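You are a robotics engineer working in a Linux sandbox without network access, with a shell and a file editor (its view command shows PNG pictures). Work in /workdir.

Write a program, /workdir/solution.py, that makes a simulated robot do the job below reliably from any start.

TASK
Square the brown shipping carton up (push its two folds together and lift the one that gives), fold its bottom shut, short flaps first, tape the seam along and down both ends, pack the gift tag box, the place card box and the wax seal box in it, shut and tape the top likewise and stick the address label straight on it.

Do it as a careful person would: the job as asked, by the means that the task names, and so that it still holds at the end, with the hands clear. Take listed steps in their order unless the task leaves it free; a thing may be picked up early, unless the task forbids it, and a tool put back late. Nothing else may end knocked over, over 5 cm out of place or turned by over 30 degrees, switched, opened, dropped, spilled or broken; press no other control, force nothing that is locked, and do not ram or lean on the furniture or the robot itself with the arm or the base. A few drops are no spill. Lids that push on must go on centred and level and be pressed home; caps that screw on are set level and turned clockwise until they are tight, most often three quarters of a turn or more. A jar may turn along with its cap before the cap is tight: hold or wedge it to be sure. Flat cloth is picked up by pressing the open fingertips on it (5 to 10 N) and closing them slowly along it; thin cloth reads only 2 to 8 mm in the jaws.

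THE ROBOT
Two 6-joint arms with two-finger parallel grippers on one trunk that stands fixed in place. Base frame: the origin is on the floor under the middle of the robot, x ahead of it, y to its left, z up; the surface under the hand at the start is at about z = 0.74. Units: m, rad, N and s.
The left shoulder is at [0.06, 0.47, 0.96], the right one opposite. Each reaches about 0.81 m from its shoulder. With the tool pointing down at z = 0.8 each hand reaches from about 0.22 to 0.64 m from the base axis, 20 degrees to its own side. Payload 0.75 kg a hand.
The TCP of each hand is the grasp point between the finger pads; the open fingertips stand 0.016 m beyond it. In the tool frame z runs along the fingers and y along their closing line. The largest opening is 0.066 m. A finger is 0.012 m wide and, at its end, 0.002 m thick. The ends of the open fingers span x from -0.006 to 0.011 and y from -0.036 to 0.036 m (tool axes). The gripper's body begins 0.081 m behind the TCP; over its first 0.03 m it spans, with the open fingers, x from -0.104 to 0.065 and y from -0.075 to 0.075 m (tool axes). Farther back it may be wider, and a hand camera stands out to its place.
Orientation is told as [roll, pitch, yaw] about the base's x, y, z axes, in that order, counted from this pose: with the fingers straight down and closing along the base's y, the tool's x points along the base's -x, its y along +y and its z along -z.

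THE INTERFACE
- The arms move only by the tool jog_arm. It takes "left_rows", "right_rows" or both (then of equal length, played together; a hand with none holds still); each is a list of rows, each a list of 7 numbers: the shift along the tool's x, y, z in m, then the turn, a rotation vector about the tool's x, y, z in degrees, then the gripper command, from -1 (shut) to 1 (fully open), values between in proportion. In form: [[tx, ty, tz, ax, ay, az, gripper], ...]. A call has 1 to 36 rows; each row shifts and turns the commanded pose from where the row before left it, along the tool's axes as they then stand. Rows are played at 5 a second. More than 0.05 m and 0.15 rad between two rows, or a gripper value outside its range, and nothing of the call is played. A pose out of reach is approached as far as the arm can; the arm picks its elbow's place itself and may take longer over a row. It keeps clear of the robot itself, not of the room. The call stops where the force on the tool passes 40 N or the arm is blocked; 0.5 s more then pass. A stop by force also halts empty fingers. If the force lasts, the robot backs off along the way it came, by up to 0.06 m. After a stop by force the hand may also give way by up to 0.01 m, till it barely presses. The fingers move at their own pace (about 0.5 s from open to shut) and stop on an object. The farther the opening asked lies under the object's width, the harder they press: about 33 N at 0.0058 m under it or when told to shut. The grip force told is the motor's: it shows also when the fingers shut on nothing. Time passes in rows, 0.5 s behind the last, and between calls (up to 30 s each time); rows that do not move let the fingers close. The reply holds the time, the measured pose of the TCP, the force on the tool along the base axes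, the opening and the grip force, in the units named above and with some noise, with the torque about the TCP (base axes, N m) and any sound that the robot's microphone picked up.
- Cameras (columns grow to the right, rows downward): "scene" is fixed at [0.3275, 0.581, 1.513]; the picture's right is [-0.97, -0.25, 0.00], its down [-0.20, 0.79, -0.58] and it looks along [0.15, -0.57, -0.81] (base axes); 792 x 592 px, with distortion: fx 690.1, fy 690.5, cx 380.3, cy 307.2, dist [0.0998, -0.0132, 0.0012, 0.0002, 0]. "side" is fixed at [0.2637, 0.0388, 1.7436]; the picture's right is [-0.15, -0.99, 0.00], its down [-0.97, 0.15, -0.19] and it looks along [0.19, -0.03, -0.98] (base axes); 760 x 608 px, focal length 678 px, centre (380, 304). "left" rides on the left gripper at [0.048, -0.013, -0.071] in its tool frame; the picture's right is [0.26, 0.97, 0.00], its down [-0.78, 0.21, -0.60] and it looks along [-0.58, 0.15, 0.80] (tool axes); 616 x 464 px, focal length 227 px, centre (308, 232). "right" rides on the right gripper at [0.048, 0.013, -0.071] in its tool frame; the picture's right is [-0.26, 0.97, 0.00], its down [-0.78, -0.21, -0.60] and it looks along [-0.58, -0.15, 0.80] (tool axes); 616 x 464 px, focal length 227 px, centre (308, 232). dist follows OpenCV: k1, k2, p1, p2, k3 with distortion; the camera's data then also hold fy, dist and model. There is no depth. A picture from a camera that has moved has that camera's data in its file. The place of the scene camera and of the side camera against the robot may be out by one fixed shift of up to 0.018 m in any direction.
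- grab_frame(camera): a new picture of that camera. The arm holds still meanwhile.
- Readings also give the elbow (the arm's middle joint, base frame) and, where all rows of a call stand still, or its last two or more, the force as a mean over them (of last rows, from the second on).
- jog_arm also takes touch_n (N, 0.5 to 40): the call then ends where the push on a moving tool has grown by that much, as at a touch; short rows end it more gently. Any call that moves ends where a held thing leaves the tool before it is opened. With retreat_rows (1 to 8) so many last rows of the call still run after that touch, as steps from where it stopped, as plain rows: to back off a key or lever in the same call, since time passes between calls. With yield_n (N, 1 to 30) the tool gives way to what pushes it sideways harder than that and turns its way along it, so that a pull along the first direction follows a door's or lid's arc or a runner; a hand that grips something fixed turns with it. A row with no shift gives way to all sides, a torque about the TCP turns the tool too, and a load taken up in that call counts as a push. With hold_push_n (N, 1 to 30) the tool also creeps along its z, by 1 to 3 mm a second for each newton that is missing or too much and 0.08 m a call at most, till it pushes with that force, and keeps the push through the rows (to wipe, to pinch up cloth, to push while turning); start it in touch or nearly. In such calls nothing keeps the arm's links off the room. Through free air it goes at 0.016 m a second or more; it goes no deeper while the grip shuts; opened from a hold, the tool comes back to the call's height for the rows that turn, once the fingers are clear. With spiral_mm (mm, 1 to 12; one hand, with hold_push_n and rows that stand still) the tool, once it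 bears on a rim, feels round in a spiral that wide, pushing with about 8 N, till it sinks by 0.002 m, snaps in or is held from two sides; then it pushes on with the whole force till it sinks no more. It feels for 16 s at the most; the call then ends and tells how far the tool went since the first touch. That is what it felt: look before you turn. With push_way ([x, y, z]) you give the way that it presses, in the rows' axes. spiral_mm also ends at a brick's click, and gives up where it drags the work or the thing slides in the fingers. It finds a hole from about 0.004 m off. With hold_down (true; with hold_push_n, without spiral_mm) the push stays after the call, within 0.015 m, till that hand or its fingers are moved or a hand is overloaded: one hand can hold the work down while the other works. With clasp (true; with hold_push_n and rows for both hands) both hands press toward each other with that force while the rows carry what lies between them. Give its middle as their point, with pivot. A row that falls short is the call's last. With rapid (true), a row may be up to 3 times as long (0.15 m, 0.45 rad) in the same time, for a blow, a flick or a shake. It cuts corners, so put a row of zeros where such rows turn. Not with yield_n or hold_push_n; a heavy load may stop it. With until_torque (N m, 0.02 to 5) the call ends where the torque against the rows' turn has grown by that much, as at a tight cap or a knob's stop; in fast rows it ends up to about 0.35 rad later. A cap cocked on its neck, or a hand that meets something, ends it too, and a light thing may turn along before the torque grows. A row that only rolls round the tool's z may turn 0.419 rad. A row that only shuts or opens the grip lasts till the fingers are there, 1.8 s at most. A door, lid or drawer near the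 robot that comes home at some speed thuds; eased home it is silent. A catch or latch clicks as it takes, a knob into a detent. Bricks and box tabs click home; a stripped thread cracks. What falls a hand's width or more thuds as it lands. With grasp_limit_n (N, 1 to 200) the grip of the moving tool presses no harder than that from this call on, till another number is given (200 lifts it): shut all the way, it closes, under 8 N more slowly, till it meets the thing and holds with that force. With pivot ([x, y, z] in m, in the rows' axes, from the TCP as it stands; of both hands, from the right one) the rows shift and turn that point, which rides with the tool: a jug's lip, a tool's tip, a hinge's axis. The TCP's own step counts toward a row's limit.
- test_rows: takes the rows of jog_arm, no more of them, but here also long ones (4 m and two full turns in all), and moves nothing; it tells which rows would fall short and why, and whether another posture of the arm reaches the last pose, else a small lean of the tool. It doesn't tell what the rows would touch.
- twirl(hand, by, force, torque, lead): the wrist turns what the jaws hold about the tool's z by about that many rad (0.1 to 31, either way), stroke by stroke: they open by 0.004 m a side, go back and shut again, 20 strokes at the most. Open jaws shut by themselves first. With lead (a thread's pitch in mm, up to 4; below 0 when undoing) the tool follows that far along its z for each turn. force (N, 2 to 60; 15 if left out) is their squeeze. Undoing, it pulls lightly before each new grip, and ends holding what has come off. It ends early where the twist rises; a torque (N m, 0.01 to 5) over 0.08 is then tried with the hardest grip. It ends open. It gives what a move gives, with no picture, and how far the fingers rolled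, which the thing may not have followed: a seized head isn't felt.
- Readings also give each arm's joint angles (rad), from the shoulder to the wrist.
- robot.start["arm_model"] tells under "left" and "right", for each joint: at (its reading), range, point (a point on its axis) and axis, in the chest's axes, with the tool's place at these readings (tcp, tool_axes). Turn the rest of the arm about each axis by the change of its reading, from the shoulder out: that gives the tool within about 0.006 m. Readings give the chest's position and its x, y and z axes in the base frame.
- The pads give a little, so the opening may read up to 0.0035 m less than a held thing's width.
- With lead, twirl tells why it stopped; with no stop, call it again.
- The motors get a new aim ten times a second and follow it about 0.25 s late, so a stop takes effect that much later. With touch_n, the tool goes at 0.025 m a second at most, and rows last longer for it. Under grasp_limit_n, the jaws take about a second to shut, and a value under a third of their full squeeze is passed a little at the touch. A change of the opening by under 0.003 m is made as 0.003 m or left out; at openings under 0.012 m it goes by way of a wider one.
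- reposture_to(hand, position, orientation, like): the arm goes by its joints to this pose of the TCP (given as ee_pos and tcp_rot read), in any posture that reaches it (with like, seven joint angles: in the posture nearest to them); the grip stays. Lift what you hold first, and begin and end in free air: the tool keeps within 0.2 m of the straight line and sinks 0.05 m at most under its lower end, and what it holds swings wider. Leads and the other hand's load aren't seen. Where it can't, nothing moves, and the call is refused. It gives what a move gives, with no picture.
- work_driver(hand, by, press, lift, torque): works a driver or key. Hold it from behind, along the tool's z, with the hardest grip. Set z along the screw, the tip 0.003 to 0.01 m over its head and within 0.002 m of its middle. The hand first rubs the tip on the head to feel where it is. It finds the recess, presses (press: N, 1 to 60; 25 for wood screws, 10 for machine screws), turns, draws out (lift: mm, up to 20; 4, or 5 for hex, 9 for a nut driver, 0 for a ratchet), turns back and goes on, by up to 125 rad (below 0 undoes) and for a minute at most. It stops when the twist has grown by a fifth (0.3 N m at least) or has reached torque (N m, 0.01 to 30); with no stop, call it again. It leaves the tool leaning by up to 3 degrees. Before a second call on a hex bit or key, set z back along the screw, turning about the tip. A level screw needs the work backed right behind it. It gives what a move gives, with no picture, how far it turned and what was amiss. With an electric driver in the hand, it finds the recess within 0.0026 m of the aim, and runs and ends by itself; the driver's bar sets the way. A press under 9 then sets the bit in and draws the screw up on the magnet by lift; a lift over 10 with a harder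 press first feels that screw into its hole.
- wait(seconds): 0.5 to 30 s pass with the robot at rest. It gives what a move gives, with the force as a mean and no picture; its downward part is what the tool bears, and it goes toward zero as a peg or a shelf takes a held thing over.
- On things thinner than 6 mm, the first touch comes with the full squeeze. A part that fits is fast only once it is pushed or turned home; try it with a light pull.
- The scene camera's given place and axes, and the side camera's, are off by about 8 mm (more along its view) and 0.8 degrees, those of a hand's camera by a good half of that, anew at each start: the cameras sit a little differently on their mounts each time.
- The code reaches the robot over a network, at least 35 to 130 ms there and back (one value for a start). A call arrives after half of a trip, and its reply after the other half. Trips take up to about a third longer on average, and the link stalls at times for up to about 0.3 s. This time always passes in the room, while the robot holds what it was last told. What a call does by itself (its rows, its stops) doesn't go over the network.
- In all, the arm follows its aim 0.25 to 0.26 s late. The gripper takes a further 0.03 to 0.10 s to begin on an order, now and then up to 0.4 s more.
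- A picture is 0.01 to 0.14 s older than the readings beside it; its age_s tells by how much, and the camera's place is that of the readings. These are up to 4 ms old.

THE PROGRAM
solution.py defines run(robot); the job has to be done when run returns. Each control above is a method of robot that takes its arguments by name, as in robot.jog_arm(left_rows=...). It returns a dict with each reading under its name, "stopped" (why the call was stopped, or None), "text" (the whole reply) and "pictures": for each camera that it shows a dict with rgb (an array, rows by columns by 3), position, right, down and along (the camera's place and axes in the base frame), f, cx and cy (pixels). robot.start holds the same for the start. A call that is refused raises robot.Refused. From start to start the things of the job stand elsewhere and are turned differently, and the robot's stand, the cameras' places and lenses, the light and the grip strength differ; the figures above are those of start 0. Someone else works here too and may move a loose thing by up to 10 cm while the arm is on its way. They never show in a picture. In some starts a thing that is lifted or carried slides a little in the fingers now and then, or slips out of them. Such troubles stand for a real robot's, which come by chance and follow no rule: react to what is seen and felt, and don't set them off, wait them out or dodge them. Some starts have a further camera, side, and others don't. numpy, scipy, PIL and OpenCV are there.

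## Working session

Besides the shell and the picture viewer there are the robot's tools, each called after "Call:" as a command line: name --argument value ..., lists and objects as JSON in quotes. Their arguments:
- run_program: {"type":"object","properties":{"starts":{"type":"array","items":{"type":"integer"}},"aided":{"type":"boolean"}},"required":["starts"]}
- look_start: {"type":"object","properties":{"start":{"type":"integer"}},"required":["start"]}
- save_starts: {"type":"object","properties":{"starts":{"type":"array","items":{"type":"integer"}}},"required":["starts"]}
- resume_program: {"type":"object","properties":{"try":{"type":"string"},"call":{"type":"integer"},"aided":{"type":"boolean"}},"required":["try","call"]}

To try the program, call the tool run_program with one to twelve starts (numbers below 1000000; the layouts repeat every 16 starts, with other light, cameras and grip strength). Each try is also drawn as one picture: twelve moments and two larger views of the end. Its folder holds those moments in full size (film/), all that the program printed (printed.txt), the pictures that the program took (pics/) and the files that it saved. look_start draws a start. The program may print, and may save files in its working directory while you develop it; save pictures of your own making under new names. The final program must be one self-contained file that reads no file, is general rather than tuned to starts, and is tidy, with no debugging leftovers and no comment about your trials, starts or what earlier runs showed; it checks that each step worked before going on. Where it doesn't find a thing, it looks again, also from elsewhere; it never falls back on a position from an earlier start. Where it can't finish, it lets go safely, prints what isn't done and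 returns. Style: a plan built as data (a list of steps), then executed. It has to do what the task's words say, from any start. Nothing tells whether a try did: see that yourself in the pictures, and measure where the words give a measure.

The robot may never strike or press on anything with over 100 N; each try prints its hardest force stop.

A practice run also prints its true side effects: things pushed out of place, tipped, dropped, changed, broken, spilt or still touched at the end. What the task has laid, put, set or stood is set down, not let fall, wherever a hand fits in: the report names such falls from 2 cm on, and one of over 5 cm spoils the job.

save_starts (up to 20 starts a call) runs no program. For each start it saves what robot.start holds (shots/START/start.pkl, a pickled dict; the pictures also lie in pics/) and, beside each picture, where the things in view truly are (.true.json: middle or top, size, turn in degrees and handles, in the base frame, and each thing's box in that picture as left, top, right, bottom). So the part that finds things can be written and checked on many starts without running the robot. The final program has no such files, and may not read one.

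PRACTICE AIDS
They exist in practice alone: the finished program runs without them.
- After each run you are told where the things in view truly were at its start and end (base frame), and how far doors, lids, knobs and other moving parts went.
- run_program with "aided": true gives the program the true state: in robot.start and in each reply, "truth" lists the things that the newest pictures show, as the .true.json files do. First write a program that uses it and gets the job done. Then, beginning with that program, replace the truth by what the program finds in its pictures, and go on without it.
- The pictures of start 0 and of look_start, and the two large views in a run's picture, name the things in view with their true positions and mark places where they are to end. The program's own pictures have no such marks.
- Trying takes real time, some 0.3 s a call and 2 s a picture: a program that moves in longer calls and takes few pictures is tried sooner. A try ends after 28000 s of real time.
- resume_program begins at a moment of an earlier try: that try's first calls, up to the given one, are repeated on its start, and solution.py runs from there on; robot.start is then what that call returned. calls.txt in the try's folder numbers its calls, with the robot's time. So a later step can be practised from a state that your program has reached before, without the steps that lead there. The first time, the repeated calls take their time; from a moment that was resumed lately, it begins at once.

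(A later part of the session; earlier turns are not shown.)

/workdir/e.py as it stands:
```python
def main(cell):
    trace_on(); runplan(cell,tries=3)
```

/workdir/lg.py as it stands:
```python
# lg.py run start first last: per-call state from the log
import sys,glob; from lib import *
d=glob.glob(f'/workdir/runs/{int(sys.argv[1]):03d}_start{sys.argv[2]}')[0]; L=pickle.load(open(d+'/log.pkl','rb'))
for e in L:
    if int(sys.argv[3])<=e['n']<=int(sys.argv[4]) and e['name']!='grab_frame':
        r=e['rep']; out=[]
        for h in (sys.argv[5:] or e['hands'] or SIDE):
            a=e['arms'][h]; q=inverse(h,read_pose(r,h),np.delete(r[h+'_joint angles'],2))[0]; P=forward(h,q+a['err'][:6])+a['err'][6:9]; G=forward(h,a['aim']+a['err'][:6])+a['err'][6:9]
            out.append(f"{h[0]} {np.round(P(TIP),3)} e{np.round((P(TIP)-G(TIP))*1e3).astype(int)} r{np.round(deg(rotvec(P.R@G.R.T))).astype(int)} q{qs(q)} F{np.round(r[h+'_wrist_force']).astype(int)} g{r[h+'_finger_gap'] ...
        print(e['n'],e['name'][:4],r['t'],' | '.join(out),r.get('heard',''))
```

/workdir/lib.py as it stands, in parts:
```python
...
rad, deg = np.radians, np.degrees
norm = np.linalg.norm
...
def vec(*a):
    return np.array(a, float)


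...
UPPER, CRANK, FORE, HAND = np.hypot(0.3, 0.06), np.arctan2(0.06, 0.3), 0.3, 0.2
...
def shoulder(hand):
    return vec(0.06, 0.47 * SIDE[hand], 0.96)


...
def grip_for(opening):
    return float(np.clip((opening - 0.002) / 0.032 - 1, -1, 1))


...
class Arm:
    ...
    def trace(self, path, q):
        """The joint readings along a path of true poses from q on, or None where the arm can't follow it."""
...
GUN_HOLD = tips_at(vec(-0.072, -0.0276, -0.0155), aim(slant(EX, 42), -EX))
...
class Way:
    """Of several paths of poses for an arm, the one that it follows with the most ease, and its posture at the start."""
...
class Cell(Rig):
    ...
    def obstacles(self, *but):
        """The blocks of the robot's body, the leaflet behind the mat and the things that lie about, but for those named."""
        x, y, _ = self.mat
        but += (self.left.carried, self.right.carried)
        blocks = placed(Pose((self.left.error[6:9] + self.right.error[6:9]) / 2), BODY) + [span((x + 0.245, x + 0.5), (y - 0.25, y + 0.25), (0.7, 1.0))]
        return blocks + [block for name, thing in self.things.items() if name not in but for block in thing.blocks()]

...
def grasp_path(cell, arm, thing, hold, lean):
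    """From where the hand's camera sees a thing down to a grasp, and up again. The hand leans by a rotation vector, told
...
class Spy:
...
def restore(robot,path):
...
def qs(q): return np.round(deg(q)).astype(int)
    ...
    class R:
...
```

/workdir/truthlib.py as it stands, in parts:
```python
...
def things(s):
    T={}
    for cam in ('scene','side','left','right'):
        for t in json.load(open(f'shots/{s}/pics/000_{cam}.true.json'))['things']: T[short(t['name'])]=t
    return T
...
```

```bash
cd /workdir; cat runs/093_start97/out.txt | cut -c1-220 | tail -60
```

```text
[272]   spot upturned [0.4808 0.0671] [-70.1  89.2  43.7  88.   43.3  87.9] s=0.81 d=[-0.  0.]
[277]   gun_legs askew 1.9
[281]   >> ['heard: rip, rip, rip']
[284]   >> ['heard: rip, rip, rip, rip']
[287]   >> ['heard: rip']
[288]   >> ['heard: rip']
[293]   >> ['heard: snap']
[299]   check_hold [-0.0795 -0.0276 -0.0008] [0. 5. 0.] gap 0.0221 s=0.42
[313]   spot upturned [0.4795 0.0618] [-71.3  89.8  89.9  90.   89.8  90. ] s=0.67 d=[ 0. -4.]
[313]   tape_shares [1. 1. 1.] tails [60, 40]
--- 8 tip the carton over [call 313 t=500.7]
[313]   best_site [0.537 0.08 ] -90 gain 204.5
[323]   spot upturned [0.4803 0.062 ] [-71.3  89.5  89.9  90.   89.4  90. ] s=0.63 d=[1. 0.]
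[335]   spot tipped [0.5426 0.0781] [-89.3  90.1  -3.5  -0.2   0.3  -1.8] s=0.76 d=[ 6. -2.]
--- 9 stand it upright [call 335 t=539.4]
[335]   best_site [ 0.481 -0.018] -60 gain 358.6
[342]   spot tipped [0.5428 0.0779] [-89.2  90.1  -4.   -0.3   0.9  -2.2] s=0.74 d=[ 0. -0.]
[352]   spot upright [ 0.4859 -0.0162] [-60.4  90.6   1.6  -0.1  -1.3   1.5] s=0.66 d=[5. 2.]
--- 10 pack the gift tag box [call 352 t=567.7]
[352]   best_site [ 0.481 -0.032] -70 gain 0.4
[359]   spot gift tag box [ 0.6413 -0.3397  0.7617] -26.5 s=0.68 d=[-3.  1.]
[367]   check_hold [-0.0027  0.014   0.0141] [0.2 0.1 0.1] gap 0.049 s=0.82
[374]   spot upright [ 0.4842 -0.0141] [-61.   89.1   2.   -2.   -0.5   2.8] s=0.61 d=[-2.  2.]
[380]   seen_inside True
--- 11 pack the place card box [call 381 t=615.6]
[381]   best_site [ 0.481 -0.018] -70 gain 0.6
[389]   spot place card box [ 0.5156 -0.2661  0.761 ] -26.4 s=0.81 d=[-3.  1.]
[397]   check_hold [-0.0016  0.0238  0.0109] [-1.9 -0.3  0.1] gap 0.0534 s=0.80
[404]   spot upright [ 0.4859 -0.0126] [-59.7  87.3   2.2  -2.4   1.3   3.5] s=0.62 d=[2. 2.]
[410]   seen_inside True
--- 12 pack the wax seal box [call 411 t=662.5]
[411]   best_site [ 0.481 -0.018] -70 gain 0.9
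[419]   spot upright [ 0.4863 -0.0147] [-60.2  90.    1.3  -0.6   1.2   0. ] s=0.75 d=[ 0. -2.]
[430]   spot upright [ 0.4821 -0.0182] [-70.6  90.3   2.2  -1.9  -0.1   2.5] s=0.65 d=[ 1. -0.]
[437]   spot wax seal box [ 0.6136 -0.2316  0.7636] -26.4 s=0.89 d=[-3.  1.]
[445]   check_hold [-0.0018  0.0021  0.0148] [1.  0.2 0. ] gap 0.0439 s=0.79
[452]   spot upright [ 0.481  -0.0155] [-71.   88.1   2.2  -3.8  -0.4   4.5] s=0.68 d=[-1.  3.]
[458]   seen_inside True
--- 13 fold the top's short flaps [call 459 t=731.0]
[459]   best_site [0.467 0.08 ] -95 gain 78.1
[466]   spot upright [ 0.4829 -0.0163] [-70.5  89.7  -0.2  -2.4   0.8   1.2] s=0.71 d=[ 2. -1.]
[477]   spot upright [0.4658 0.0803] [-95.2  90.    4.8  -2.6   0.8   2.1] s=0.72 d=[-1.  0.]
[484]   spot upright [0.4663 0.08  ] [-95.6  90.2   3.1  -2.2   1.2   1.8] s=0.64 d=[ 1. -0.]
[492]   spot upright [0.4639 0.0773] [-95.2  90.    0.8  58.6  -0.2  53.1] s=0.72 d=[-2. -3.]
--- 14 fold the top's long flaps [call 492 t=777.7]
[499]   spot upright [0.4644 0.0778] [-95.1  89.9   0.5  56.    0.5  50.4] s=0.72 d=[1. 0.]
[518]   best_site [0.481 0.052] -70 gain 265.5
[526]   spot upright [0.479  0.0524] [-68.1  90.4  41.6  88.   41.8  88. ] s=0.72 d=[-2.  0.]
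--- 15 tape the top [call 526 t=845.3]
[526]   best_site [0.481 0.08 ] -65 gain 1.0
[533]   spot tape gun [0.6966 0.463  0.7689] -99.2 s=0.67 d=[ 6. 12.]
[534] TROUBLE the tape gun is not where it was @approach:1169<take:1680<tape_seam:2088
[539]   spot upright [0.479  0.0525] [-68.1  90.5  42.4  88.   41.8  88. ] s=0.72 d=[0. 0.]
[539]   best_site [0.481 0.08 ] -65 gain 1.0
[544]   spot tape gun [0.6964 0.4633 0.769 ] -99.3 s=0.73 d=[-0.  0.]
[544] TROUBLE the work is out of reach @begin:1154<approach:1162<take:1680<tape_seam:2088
[549]   spot upright [0.479  0.0525] [-68.1  90.4  42.   88.   42.2  88. ] s=0.73 d=[ 0. -0.]
[549]   best_site [0.481 0.08 ] -65 gain 1.0
[554]   spot tape gun [0.6964 0.4633 0.7689] -99.2 s=0.74 d=[-0.  0.]
[554] TROUBLE the work is out of reach @begin:1154<approach:1162<take:1680<tape_seam:2088
```

```bash
cd /workdir; grep -n "tape gun\|check_hold" runs/093_start97/out.txt | cut -c1-200; python3 - <<'E'
import pickle,numpy as np
last=None
for e in pickle.load(open('runs/093_start97/log.pkl','rb')):
    for t in e['rep'].get('truth',[]):
        if t['name']=='red tape gun':
            p=np.r_[t['centre'],t['yaw']/400]
            if last is None or np.abs(p-last).max()>0.003:
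                if 235<e['n']<262 or 294<e['n']<320 or e['n']>520 or last is None: print(e['n'],t['centre'],t['yaw'],t.get('handles'))
                last=p
E
python3 lg.py 93 97 236 262 left;  python3 lg.py 93 97 294 308 left
```

```text
3:[31]   spot tape gun [0.6947 0.4502 0.7694] -90.3 s=0.71 d=[ 75. 314.]
45:[255]   spot tape gun [0.6952 0.4503 0.7689] -90.3 s=0.67 d=[0. 0.]
46:[264]   check_hold [-0.0801 -0.0276 -0.001 ] [0.  2.6 0. ] gap 0.0219 s=0.46
55:[299]   check_hold [-0.0795 -0.0276 -0.0008] [0. 5. 0.] gap 0.0221 s=0.42
69:[367]   check_hold [-0.0027  0.014   0.0141] [0.2 0.1 0.1] gap 0.049 s=0.82
75:[397]   check_hold [-0.0016  0.0238  0.0109] [-1.9 -0.3  0.1] gap 0.0534 s=0.80
83:[445]   check_hold [-0.0018  0.0021  0.0148] [1.  0.2 0. ] gap 0.0439 s=0.79
98:[533]   spot tape gun [0.6966 0.463  0.7689] -99.2 s=0.67 d=[ 6. 12.]
99:[534] TROUBLE the tape gun is not where it was @approach:1169<take:1680<tape_seam:2088
102:[544]   spot tape gun [0.6964 0.4633 0.769 ] -99.3 s=0.73 d=[-0.  0.]
106:[554]   spot tape gun [0.6964 0.4633 0.7689] -99.2 s=0.74 d=[-0.  0.]
5 [0.68, 0.48, 0.769] -90.0 [[0.663, 0.574, 0.769]]
259 [0.678, 0.481, 0.779] -93.0 [[0.665, 0.575, 0.77]]
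260 [0.589, 0.469, 1.028] -90.0 [[0.572, 0.563, 1.035]]
261 [0.406, 0.134, 1.112] -48.0 [[0.343, 0.203, 1.129]]
296 [0.408, 0.136, 1.115] -47.0 [[0.345, 0.204, 1.134]]
300 [0.61, 0.474, 1.021] -89.0 [[0.591, 0.566, 1.037]]
301 [0.624, 0.473, 0.986] -89.0 [[0.605, 0.565, 1.002]]
302 [0.623, 0.474, 0.983] -88.0 [[0.604, 0.566, 1.0]]
303 [0.676, 0.48, 0.847] -89.0 [[0.657, 0.572, 0.864]]
304 [0.675, 0.482, 0.808] -89.0 [[0.657, 0.575, 0.819]]
305 [0.687, 0.495, 0.769] -99.0 [[0.684, 0.59, 0.769]]
236 jog_ 359.4 l [0.471 0.127 0.919] e[3 1 2] r[-1  1  1] q[ 37  26 127 -13 -59 -71] F[ 0  2 13] g2.3 
237 wait 365.9 l [0.471 0.127 0.919] e[3 1 2] r[-1  0  1] q[ 37  26 127 -13 -60 -71] F[ 0  1 12] g2.3 
238 jog_ 368.3 l [0.481 0.129 0.94 ] e[2 0 1] r[0 0 0] q[ 32  17 122 -35 -38 -26] F[ 0  1 -2] g2.3 
239 jog_ 370.1 l [0.495 0.156 0.94 ] e[2 1 1] r[0 0 0] q[ 29  16 123 -35 -39 -27] F[ 7 -5 -1] g2.3 
240 jog_ 372.4 l [0.499 0.161 0.941] e[6 6 2] r[-1  0  1] q[ 29  16 123 -34 -39 -27] F[ 7 -4 -3] g18.4 
241 jog_ 373.6 l [0.463 0.191 0.956] e[ 1 -1  3] r[-1  0  0] q[ 26   8 132 -38 -40 -25] F[ 6 -4 -5] g18.4 
242 jog_ 377.6 l [0.463 0.199 1.074] e[ 1 -1  3] r[-1  0  0] q[ 34 -10 125 -22  -8 -15] F[ 2  2 -6] g18.4 
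243 repo 378.7 l [0.455 0.234 1.024] e[ -7  34 -47] r[10 11  7] q[ 34 -10 125 -24   8 -13] F[ 3 -1 -5] g18.4 
244 jog_ 382.1 l [0.299 0.238 1.053] e[-1 -2  3] r[-1  0  0] q[ 46 -21 113  -1  63   4] F[ 2 -1 -6] g18.4 
249 jog_ 387.2 l [0.635 0.554 0.925] e[1 0 4] r[0 0 0] q[ -16   44   49   25   83 -115] F[-16  -5  -3] g46.5 
250 jog_ 388.0 l [0.635 0.554 0.925] e[1 0 4] r[0 0 0] q[ -16   44   49   25   83 -115] F[-15  -5  -2] g46.5 
251 jog_ 388.8 l [0.634 0.555 0.919] e[ 0  1 -2] r[0 0 0] q[ -16   44   49   24   83 -115] F[-6 -2  2] g46.5 
256 jog_ 392.4 l [0.667 0.521 0.79 ] e[-1 -1  2] r[0 0 0] q[ -16   58   52   38   68 -126] F[-13  -4   2] g46.5 
257 jog_ 393.2 l [0.669 0.52  0.788] e[ 1 -2 -1] r[0 0 0] q[ -16   58   51   39   68 -126] F[-16  -5   3] g46.5 
258 jog_ 394.4 l [0.671 0.52  0.753] e[ 3 -2 -1] r[0 0 0] q[ -16   63   50   40   66 -128] F[-12  -4   3] g46.5 
259 jog_ 396.4 l [0.673 0.521 0.757] e[ 5 -2  3] r[-1  0  0] q[ -16   63   50   40   66 -127] F[-11  -3   6] g21.9 
260 jog_ 402.6 l [0.582 0.512 1.013] e[ 3 -2 -4] r[0 1 0] q[ -18   26   67   36   84 -116] F[ 6  0 -7] g21.9 
261 jog_ 408.0 l [0.396 0.18  1.108] e[ 0 -5 -5] r[1 0 0] q[ 69   0 110 -82  70   2] F[0 0 0] g21.9 
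294 jog_ 467.1 l [0.406 0.292 1.163] e[ 2 -1  2] r[0 0 0] q[ 48 -28 120 -57  43 -59] F[  2  -1 -10] g22.1 
295 jog_ 469.1 l [0.406 0.292 1.164] e[ 2 -1  2] r[0 0 0] q[ 48 -28 119 -57  43 -59] F[ 2 -1 -8] g22.1 
296 jog_ 474.6 l [0.398 0.183 1.113] e[ 2 -3 -1] r[1 0 0] q[ 69   1 109 -82  73   2] F[-2  9 -6] g22.1 
300 jog_ 480.4 l [0.602 0.519 1.009] e[1 2 3] r[ 0 -1  0] q[ -16   28   62   31   81 -114] F[-10  -2  -6] g21.9 
301 jog_ 481.2 l [0.616 0.518 0.975] e[2 0 2] r[ 0 -1  0] q[ -16   32   63   32   78 -115] F[1 2 0] g21.9 
302 jog_ 482.0 l [0.615 0.519 0.972] e[ 1  0 -1] r[0 0 0] q[ -16   32   63   32   77 -115] F[2 1 0] g21.9 
303 jog_ 484.2 l [0.668 0.525 0.836] e[ 0  1 -2] r[0 0 0] q[ -15   52   53   33   69 -120] F[-17  -5  -3] g21.9 
304 jog_ 485.7 l [0.668 0.526 0.794] e[ 0  3 -4] r[0 0 0] q[ -15   55   55   34   65 -123] F[3 1 2] g21.9 
305 jog_ 486.9 l [0.668 0.525 0.794] e[ 0  2 -4] r[0 0 0] q[ -15   55   55   34   65 -123] F[-2 -1  2] g43.0 
306 jog_ 491.0 l [0.617 0.52  0.972] e[ 3  1 -1] r[0 0 0] q[ -16   33   62   31   78 -115] F[15  4  2] g43.0 
307 jog_ 499.1 l [0.409 0.269 0.999] e[3 0 1] r[0 0 0] q[ 10  -8 124  59  50  87] F[ 8 -1  0] g66.0 
308 jog_ 499.9 l [0.409 0.269 0.999] e[3 0 1] r[0 0 0] q[ 10  -8 124  59  50  87] F[ 8 -1  0] g66.0 
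```

```bash
cd /workdir; ls runs/093_start97; cat dry.py; ./mk e.py; cat > t.py <<'E'
from lib import *
for call in (248,544):
    cell=restore(None,(93,call,97)); arm=cell.left; g=cell.things['tape gun']; arm.grip=grip_for(0.047)
    print(call,g.x, {k:np.round(v.x,3) for k,v in cell.things.items() if k=='label feeder'})
    for lean in ((0,0),(6,0),(12,0),(18,0),(24,0),(30,0),(6,6),(12,8),(18,5),(18,10),(24,10),(24,5)):
        p=grasp_path(cell,arm,g,GUN_HOLD,rad(vec(*lean,0)))
        w=Way(arm,[p],cell.obstacles('tape gun','board'),0.5); w2=Way(arm,[p],(),0.5)
        print(lean,round(w.ease,2),round(w2.ease,2),[round(float(norm(x.p-HAND*x.R[:,2]-shoulder('left')-arm.error[6:9])),3) for x in p], None if w.path is None else qs(arm.trace(w.path,w.q)[3]))
E
python3 t.py
```

```text
calls.txt
ck_0.pkl
ck_1.pkl
ck_10.pkl
ck_11.pkl
ck_12.pkl
ck_13.pkl
ck_14.pkl
ck_15.pkl
ck_2.pkl
ck_3.pkl
ck_4.pkl
ck_5.pkl
ck_6.pkl
ck_7.pkl
ck_8.pkl
ck_9.pkl
film
film.png
im
log.pkl
out.txt
pics
printed.txt
solution.py
# kinematic dry run of the whole plan on saved layouts: arms reach their aim exactly, perception returns what is expected
import sys,os,io,pickle,time
import lib
from lib import *
from functools import partial
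W=pickle.load(open(os.environ.get('W','/workdir/worlds16.pkl'),'rb')); START=pickle.load(open('/workdir/shots/15/start.pkl','rb'))
class Refused(Exception): pass
class Fake:
    start=START; Refused=Refused; t=0
    def rep(s):
        r=dict(stopped=None,text='',t=round(s.t,1),heard='')
        for h,a in s.cell.arms.items():
            p=forward(h,a.aim); r[h+'_ee_pos']=p.p; r[h+'_tcp_rot']=Rotation.from_matrix(p.R@DOWN).as_euler('xyz')
            r[h+'_joint angles']=np.insert(a.aim,2,0); r[h+'_finger_gap']=s.width; r[h+'_wrist_force']=[0,0,0]
        return r
    def jog_arm(s,**k): s.t+=0.6+0.2*len(k.get('left_rows') or k.get('right_rows')); return s.rep()
    def wait(s,seconds): s.t+=seconds; return s.rep()
    def reposture_to(s,**k): return s.rep()
class Dry(Cell):
    def look(s,n): s.pics+=1
    def views(s,*n): s.pics+=len(n) or 4; return [0]
    def spot(s,views,guesses,within=0): return guesses[0],0.9
    def approach(s,name,*ways):
        if name in KINDS: s.robot.width=KINDS[name].width
        s.target=name; super().approach(name,*ways)
    def begin(s,*ways):
        s.free=True; super().begin(*ways); s.free=False
    def play(s,tracks,**o):
        n=max(len(t) for t in tracks.values()); fixed=s.obstacles('carton','board',s.target)
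        for k in list(range(0,n,3))+[n-1]:
            qs={a:(tracks[a][min(k,len(tracks[a])-1)][0] if a in tracks else a.aim) for a in s.arms.values()}; B={a:arm_blocks(a,q) for a,q in qs.items()}
            for a in tracks:
                q=qs[a]; note(s,'q3'+a.hand[0],deg(q[2])); note(s,'lim',deg(min((q-Q_LOW).min(),(Q_HIGH-q).min()))); note(s,'table',1e3*clearance(B[a][8:12],s.table)); note(s,'body',1e3*clearance(B[a][:-1],fixed[:3])); note(s,'obst',1e3*clearance(B[a],fixed[3:]),lambda:who(a,B[a],{n:t.blocks() for n,t in s.things.items() if n not in('carton','board',s.target,a.carried)}|dict(leaf=fixed[3:4])))
                if a.carried=='tape gun' and not s.taping: note(s,'guncart',1e3*clearance(B[a],s.carton.blocks()))
                if getattr(s,'free',0) and a.carried!='tape gun' and k>2: note(s,'touch',1e3*clearance(B[a],s.carton.blocks()),lambda:who(a,B[a],{f'c{j}':[b] for j,b in enumerate(s.carton.blocks())}))
            note(s,'arms',1e3*clearance(B[s.left],B[s.right]),lambda:who(s.left,B[s.left],{f'r{j}':[b] for j,b in enumerate(B[s.right])}))
        super().play(tracks,**o)
def who(a,B,T):
    n=min(T,key=lambda n:clearance(B,T[n])); return f'{a.hand[0]}{np.argmin([clearance([b],T[n]) for b in B])}/{n[:5]}'
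def note(s,k,v,f=None):
    if k=='obst' and v<4 and f and f().startswith('l9/tape'): return
    if v<s.low.get(k,1e9):
        s.low[k]=v
        if v<WARN[k]:
            fr=sys._getframe(1)
            while fr.f_code.co_name in('play','glide','move','swing','stay','travel','begin','approach','settle','gl','watch','locate','sync','grip','pinch','release'): last=fr.f_code.co_name; fr=fr.f_back
            s.who[k]=f'[{f() if f else ""} {last}:{fr.f_lineno}]'
Carton.fitted=lambda s,*a:(s,0.9); Thing.fitted=lambda s,*a:(s,0.9)
lib.seen_inside=lambda *a:True; lib.tape_shares=lambda *a:(1,1,1); lib.agreement=lambda *a:np.ones(1)
for f in ('slide',):
    def wrapd(f,g):
        def h(cell,*a,**k): cell.tags.append(f if f=='slide' else f'push{a[1]:.2f}'); return g(cell,*a,**k)
        return h
    setattr(lib,f,wrapd(f,getattr(lib,f)))
_gl=lib.gun_legs
def gl(c,a,h): r=_gl(c,a,h); note(CELL[0],'-askew',-r[1]*10); return r
lib.gun_legs=gl; CELL=[None]
_hw=lib.holder_way
def hw(c,legs):
    c.taping=True; w,p=_hw(c,legs); K=c.carton; d=K.x[:2]-shoulder('left')[:2]; T=w.arm.trace(w.path,w.q)
    passing=[b for q,_ in legs["over"][-3:]+legs["start"][::2] for b in arm_blocks(c.left,q)]
    c.tags.append(f'd{norm(d):.2f}a{deg(np.arctan2(d[1],d[0])-K.x[2]):.0f}k{-c.low["-askew"]/10:.1f} H{p}q3={deg(min(q[2] for q in T)):.0f}r{1e3*clearance(passing,arm_blocks(w.arm,T[-2])):.0f}'); return w,p
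lib.holder_way=hw
Dry.taping=False
_rt=lib.run_tape
def rt(c):
    _rt(c); c.taping=False
lib.run_tape=rt
WARN=dict(guncart=5,touch=5,table=4,q3l=41,q3r=41,lim=6,body=3,obst=4,arms=0); WARN['-askew']=-15
_tl=lib.take_label
def tl(c):
    _tl(c); c.tags.append(f"L{c.label_hold}lay{lib.laying_way(c,*c.label_hold).choice}")
lib.take_label=tl
_pw=lib.peering_way
def pw(c,a):
    w=_pw(c,a); c.tags.append(f"P{w.choice}:{w.ease:.2f}"); return w
lib.peering_way=pw
def dry(s,verbose):
    w=W[s]; robot=Fake(); robot.width=0; cell=robot.cell=CELL[0]=Dry(robot); cell.mat=w['mat']; cell.pics=0; cell.target=None
    for a in cell.arms.values(): a.aim=a.q=parked(a); a.command=forward(a.hand,a.aim)
    cell.things={n:Carton('lying',x) if n=='carton' else Thing(n).at(x) for n,x in w.items() if n!='mat'}
    b=np.array([w[n] for n in BOXES]); cell.things['board']=Thing('board').at(np.r_[b[:,:2].mean(0),b[0,2]])
    out=[]; t=time.time()
    for k,(text,step,*args) in list(enumerate(PLAN+[('leave',leave)]))[2:]:
        cell.low={}; cell.who={}; cell.tags=[]; err=None
        try: step(cell,*args)
        except Trouble as e:
            import traceback; err=f'{e} @'+'<'.join(f'{f.name}:{f.lineno}' for f in traceback.extract_tb(sys.exc_info()[2])[:0:-1][:4])
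        bad=' '.join(f'{n}={v:.0f}{cell.who.get(n,"")}' for n,v in cell.low.items() if v<WARN[n] or verbose)
        c=cell.carton.x; where=f'({c[0]:.2f},{c[1]:.2f},{deg(c[2]):.0f})' if cell.tags or step is roll_up else ''
        if bad or err or where: out.append(f'{k}:{step.__name__[:10]}{where}{"".join("+"+t for t in cell.tags)} {bad}'+(f' FAIL {err}' if err else ''))
        if err: break
    return f'#{s} t={robot.t:.0f} p={cell.pics} cpu={time.time()-t:.0f} '+(' | ' if not verbose else '\n').join(out)
if __name__=='__main__':
    from multiprocessing import Pool
    S=[int(a) for a in sys.argv[1:] if a[0]!='-'] or list(W)
    with Pool(2) as p:
        for r in p.imap(partial(dry,verbose='-v' in sys.argv),S): print(r,flush=True)
248 [ 0.6947  0.4502 -1.5763] {'label feeder': array([ 0.497,  0.484, -1.318])}
(0, 0) -inf -inf [0.629, 0.629, 0.629, 0.63, 0.585] None
(6, 0) -inf -inf [0.613, 0.613, 0.613, 0.614, 0.569] None
(12, 0) -inf -inf [0.597, 0.597, 0.597, 0.598, 0.554] None
(18, 0) -inf -inf [0.582, 0.582, 0.581, 0.583, 0.538] None
(24, 0) 0.08 0.08 [0.566, 0.566, 0.566, 0.569, 0.522] [ -19   65   52   52   68 -140]
(30, 0) 0.12 0.12 [0.55, 0.55, 0.552, 0.555, 0.506] [ -20   62   59   57   64 -149]
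(6, 6) -inf -inf [0.61, 0.61, 0.607, 0.607, 0.569] None
(12, 8) -inf -inf [0.592, 0.592, 0.588, 0.588, 0.552] None
(18, 5) 0.07 0.07 [0.577, 0.577, 0.575, 0.576, 0.536] [ -18   65   48   43   70 -129]
(18, 10) 0.12 0.12 [0.574, 0.574, 0.568, 0.569, 0.535] [ -16   62   52   39   66 -128]
(24, 10) 0.18 0.18 [0.557, 0.557, 0.552, 0.553, 0.518] [ -17   59   60   45   59 -137]
(24, 5) 0.13 0.13 [0.561, 0.561, 0.559, 0.561, 0.52] [ -18   61   56   48   63 -139]
544 [ 0.6966  0.463  -1.7313] {'label feeder': array([ 0.497,  0.484, -1.318])}
(0, 0) -inf -inf [0.668, 0.668, 0.667, 0.668, 0.625] None
(6, 0) -inf -inf [0.654, 0.654, 0.651, 0.653, 0.61] None
(12, 0) -inf -inf [0.639, 0.639, 0.637, 0.638, 0.595] None
(18, 0) -inf -inf [0.624, 0.624, 0.622, 0.624, 0.58] None
(24, 0) -inf -inf [0.609, 0.609, 0.608, 0.611, 0.565] None
(30, 0) -inf -inf [0.595, 0.595, 0.596, 0.598, 0.551] None
(6, 6) -inf -inf [0.646, 0.646, 0.643, 0.644, 0.605] None
(12, 8) -inf -inf [0.628, 0.628, 0.624, 0.625, 0.587] None
(18, 5) -inf -inf [0.617, 0.617, 0.613, 0.615, 0.575] None
(18, 10) -inf -inf [0.61, 0.61, 0.605, 0.606, 0.569] None
(24, 10) -inf -inf [0.595, 0.595, 0.59, 0.591, 0.553] None
(24, 5) -inf -inf [0.602, 0.602, 0.599, 0.601, 0.559] None
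```

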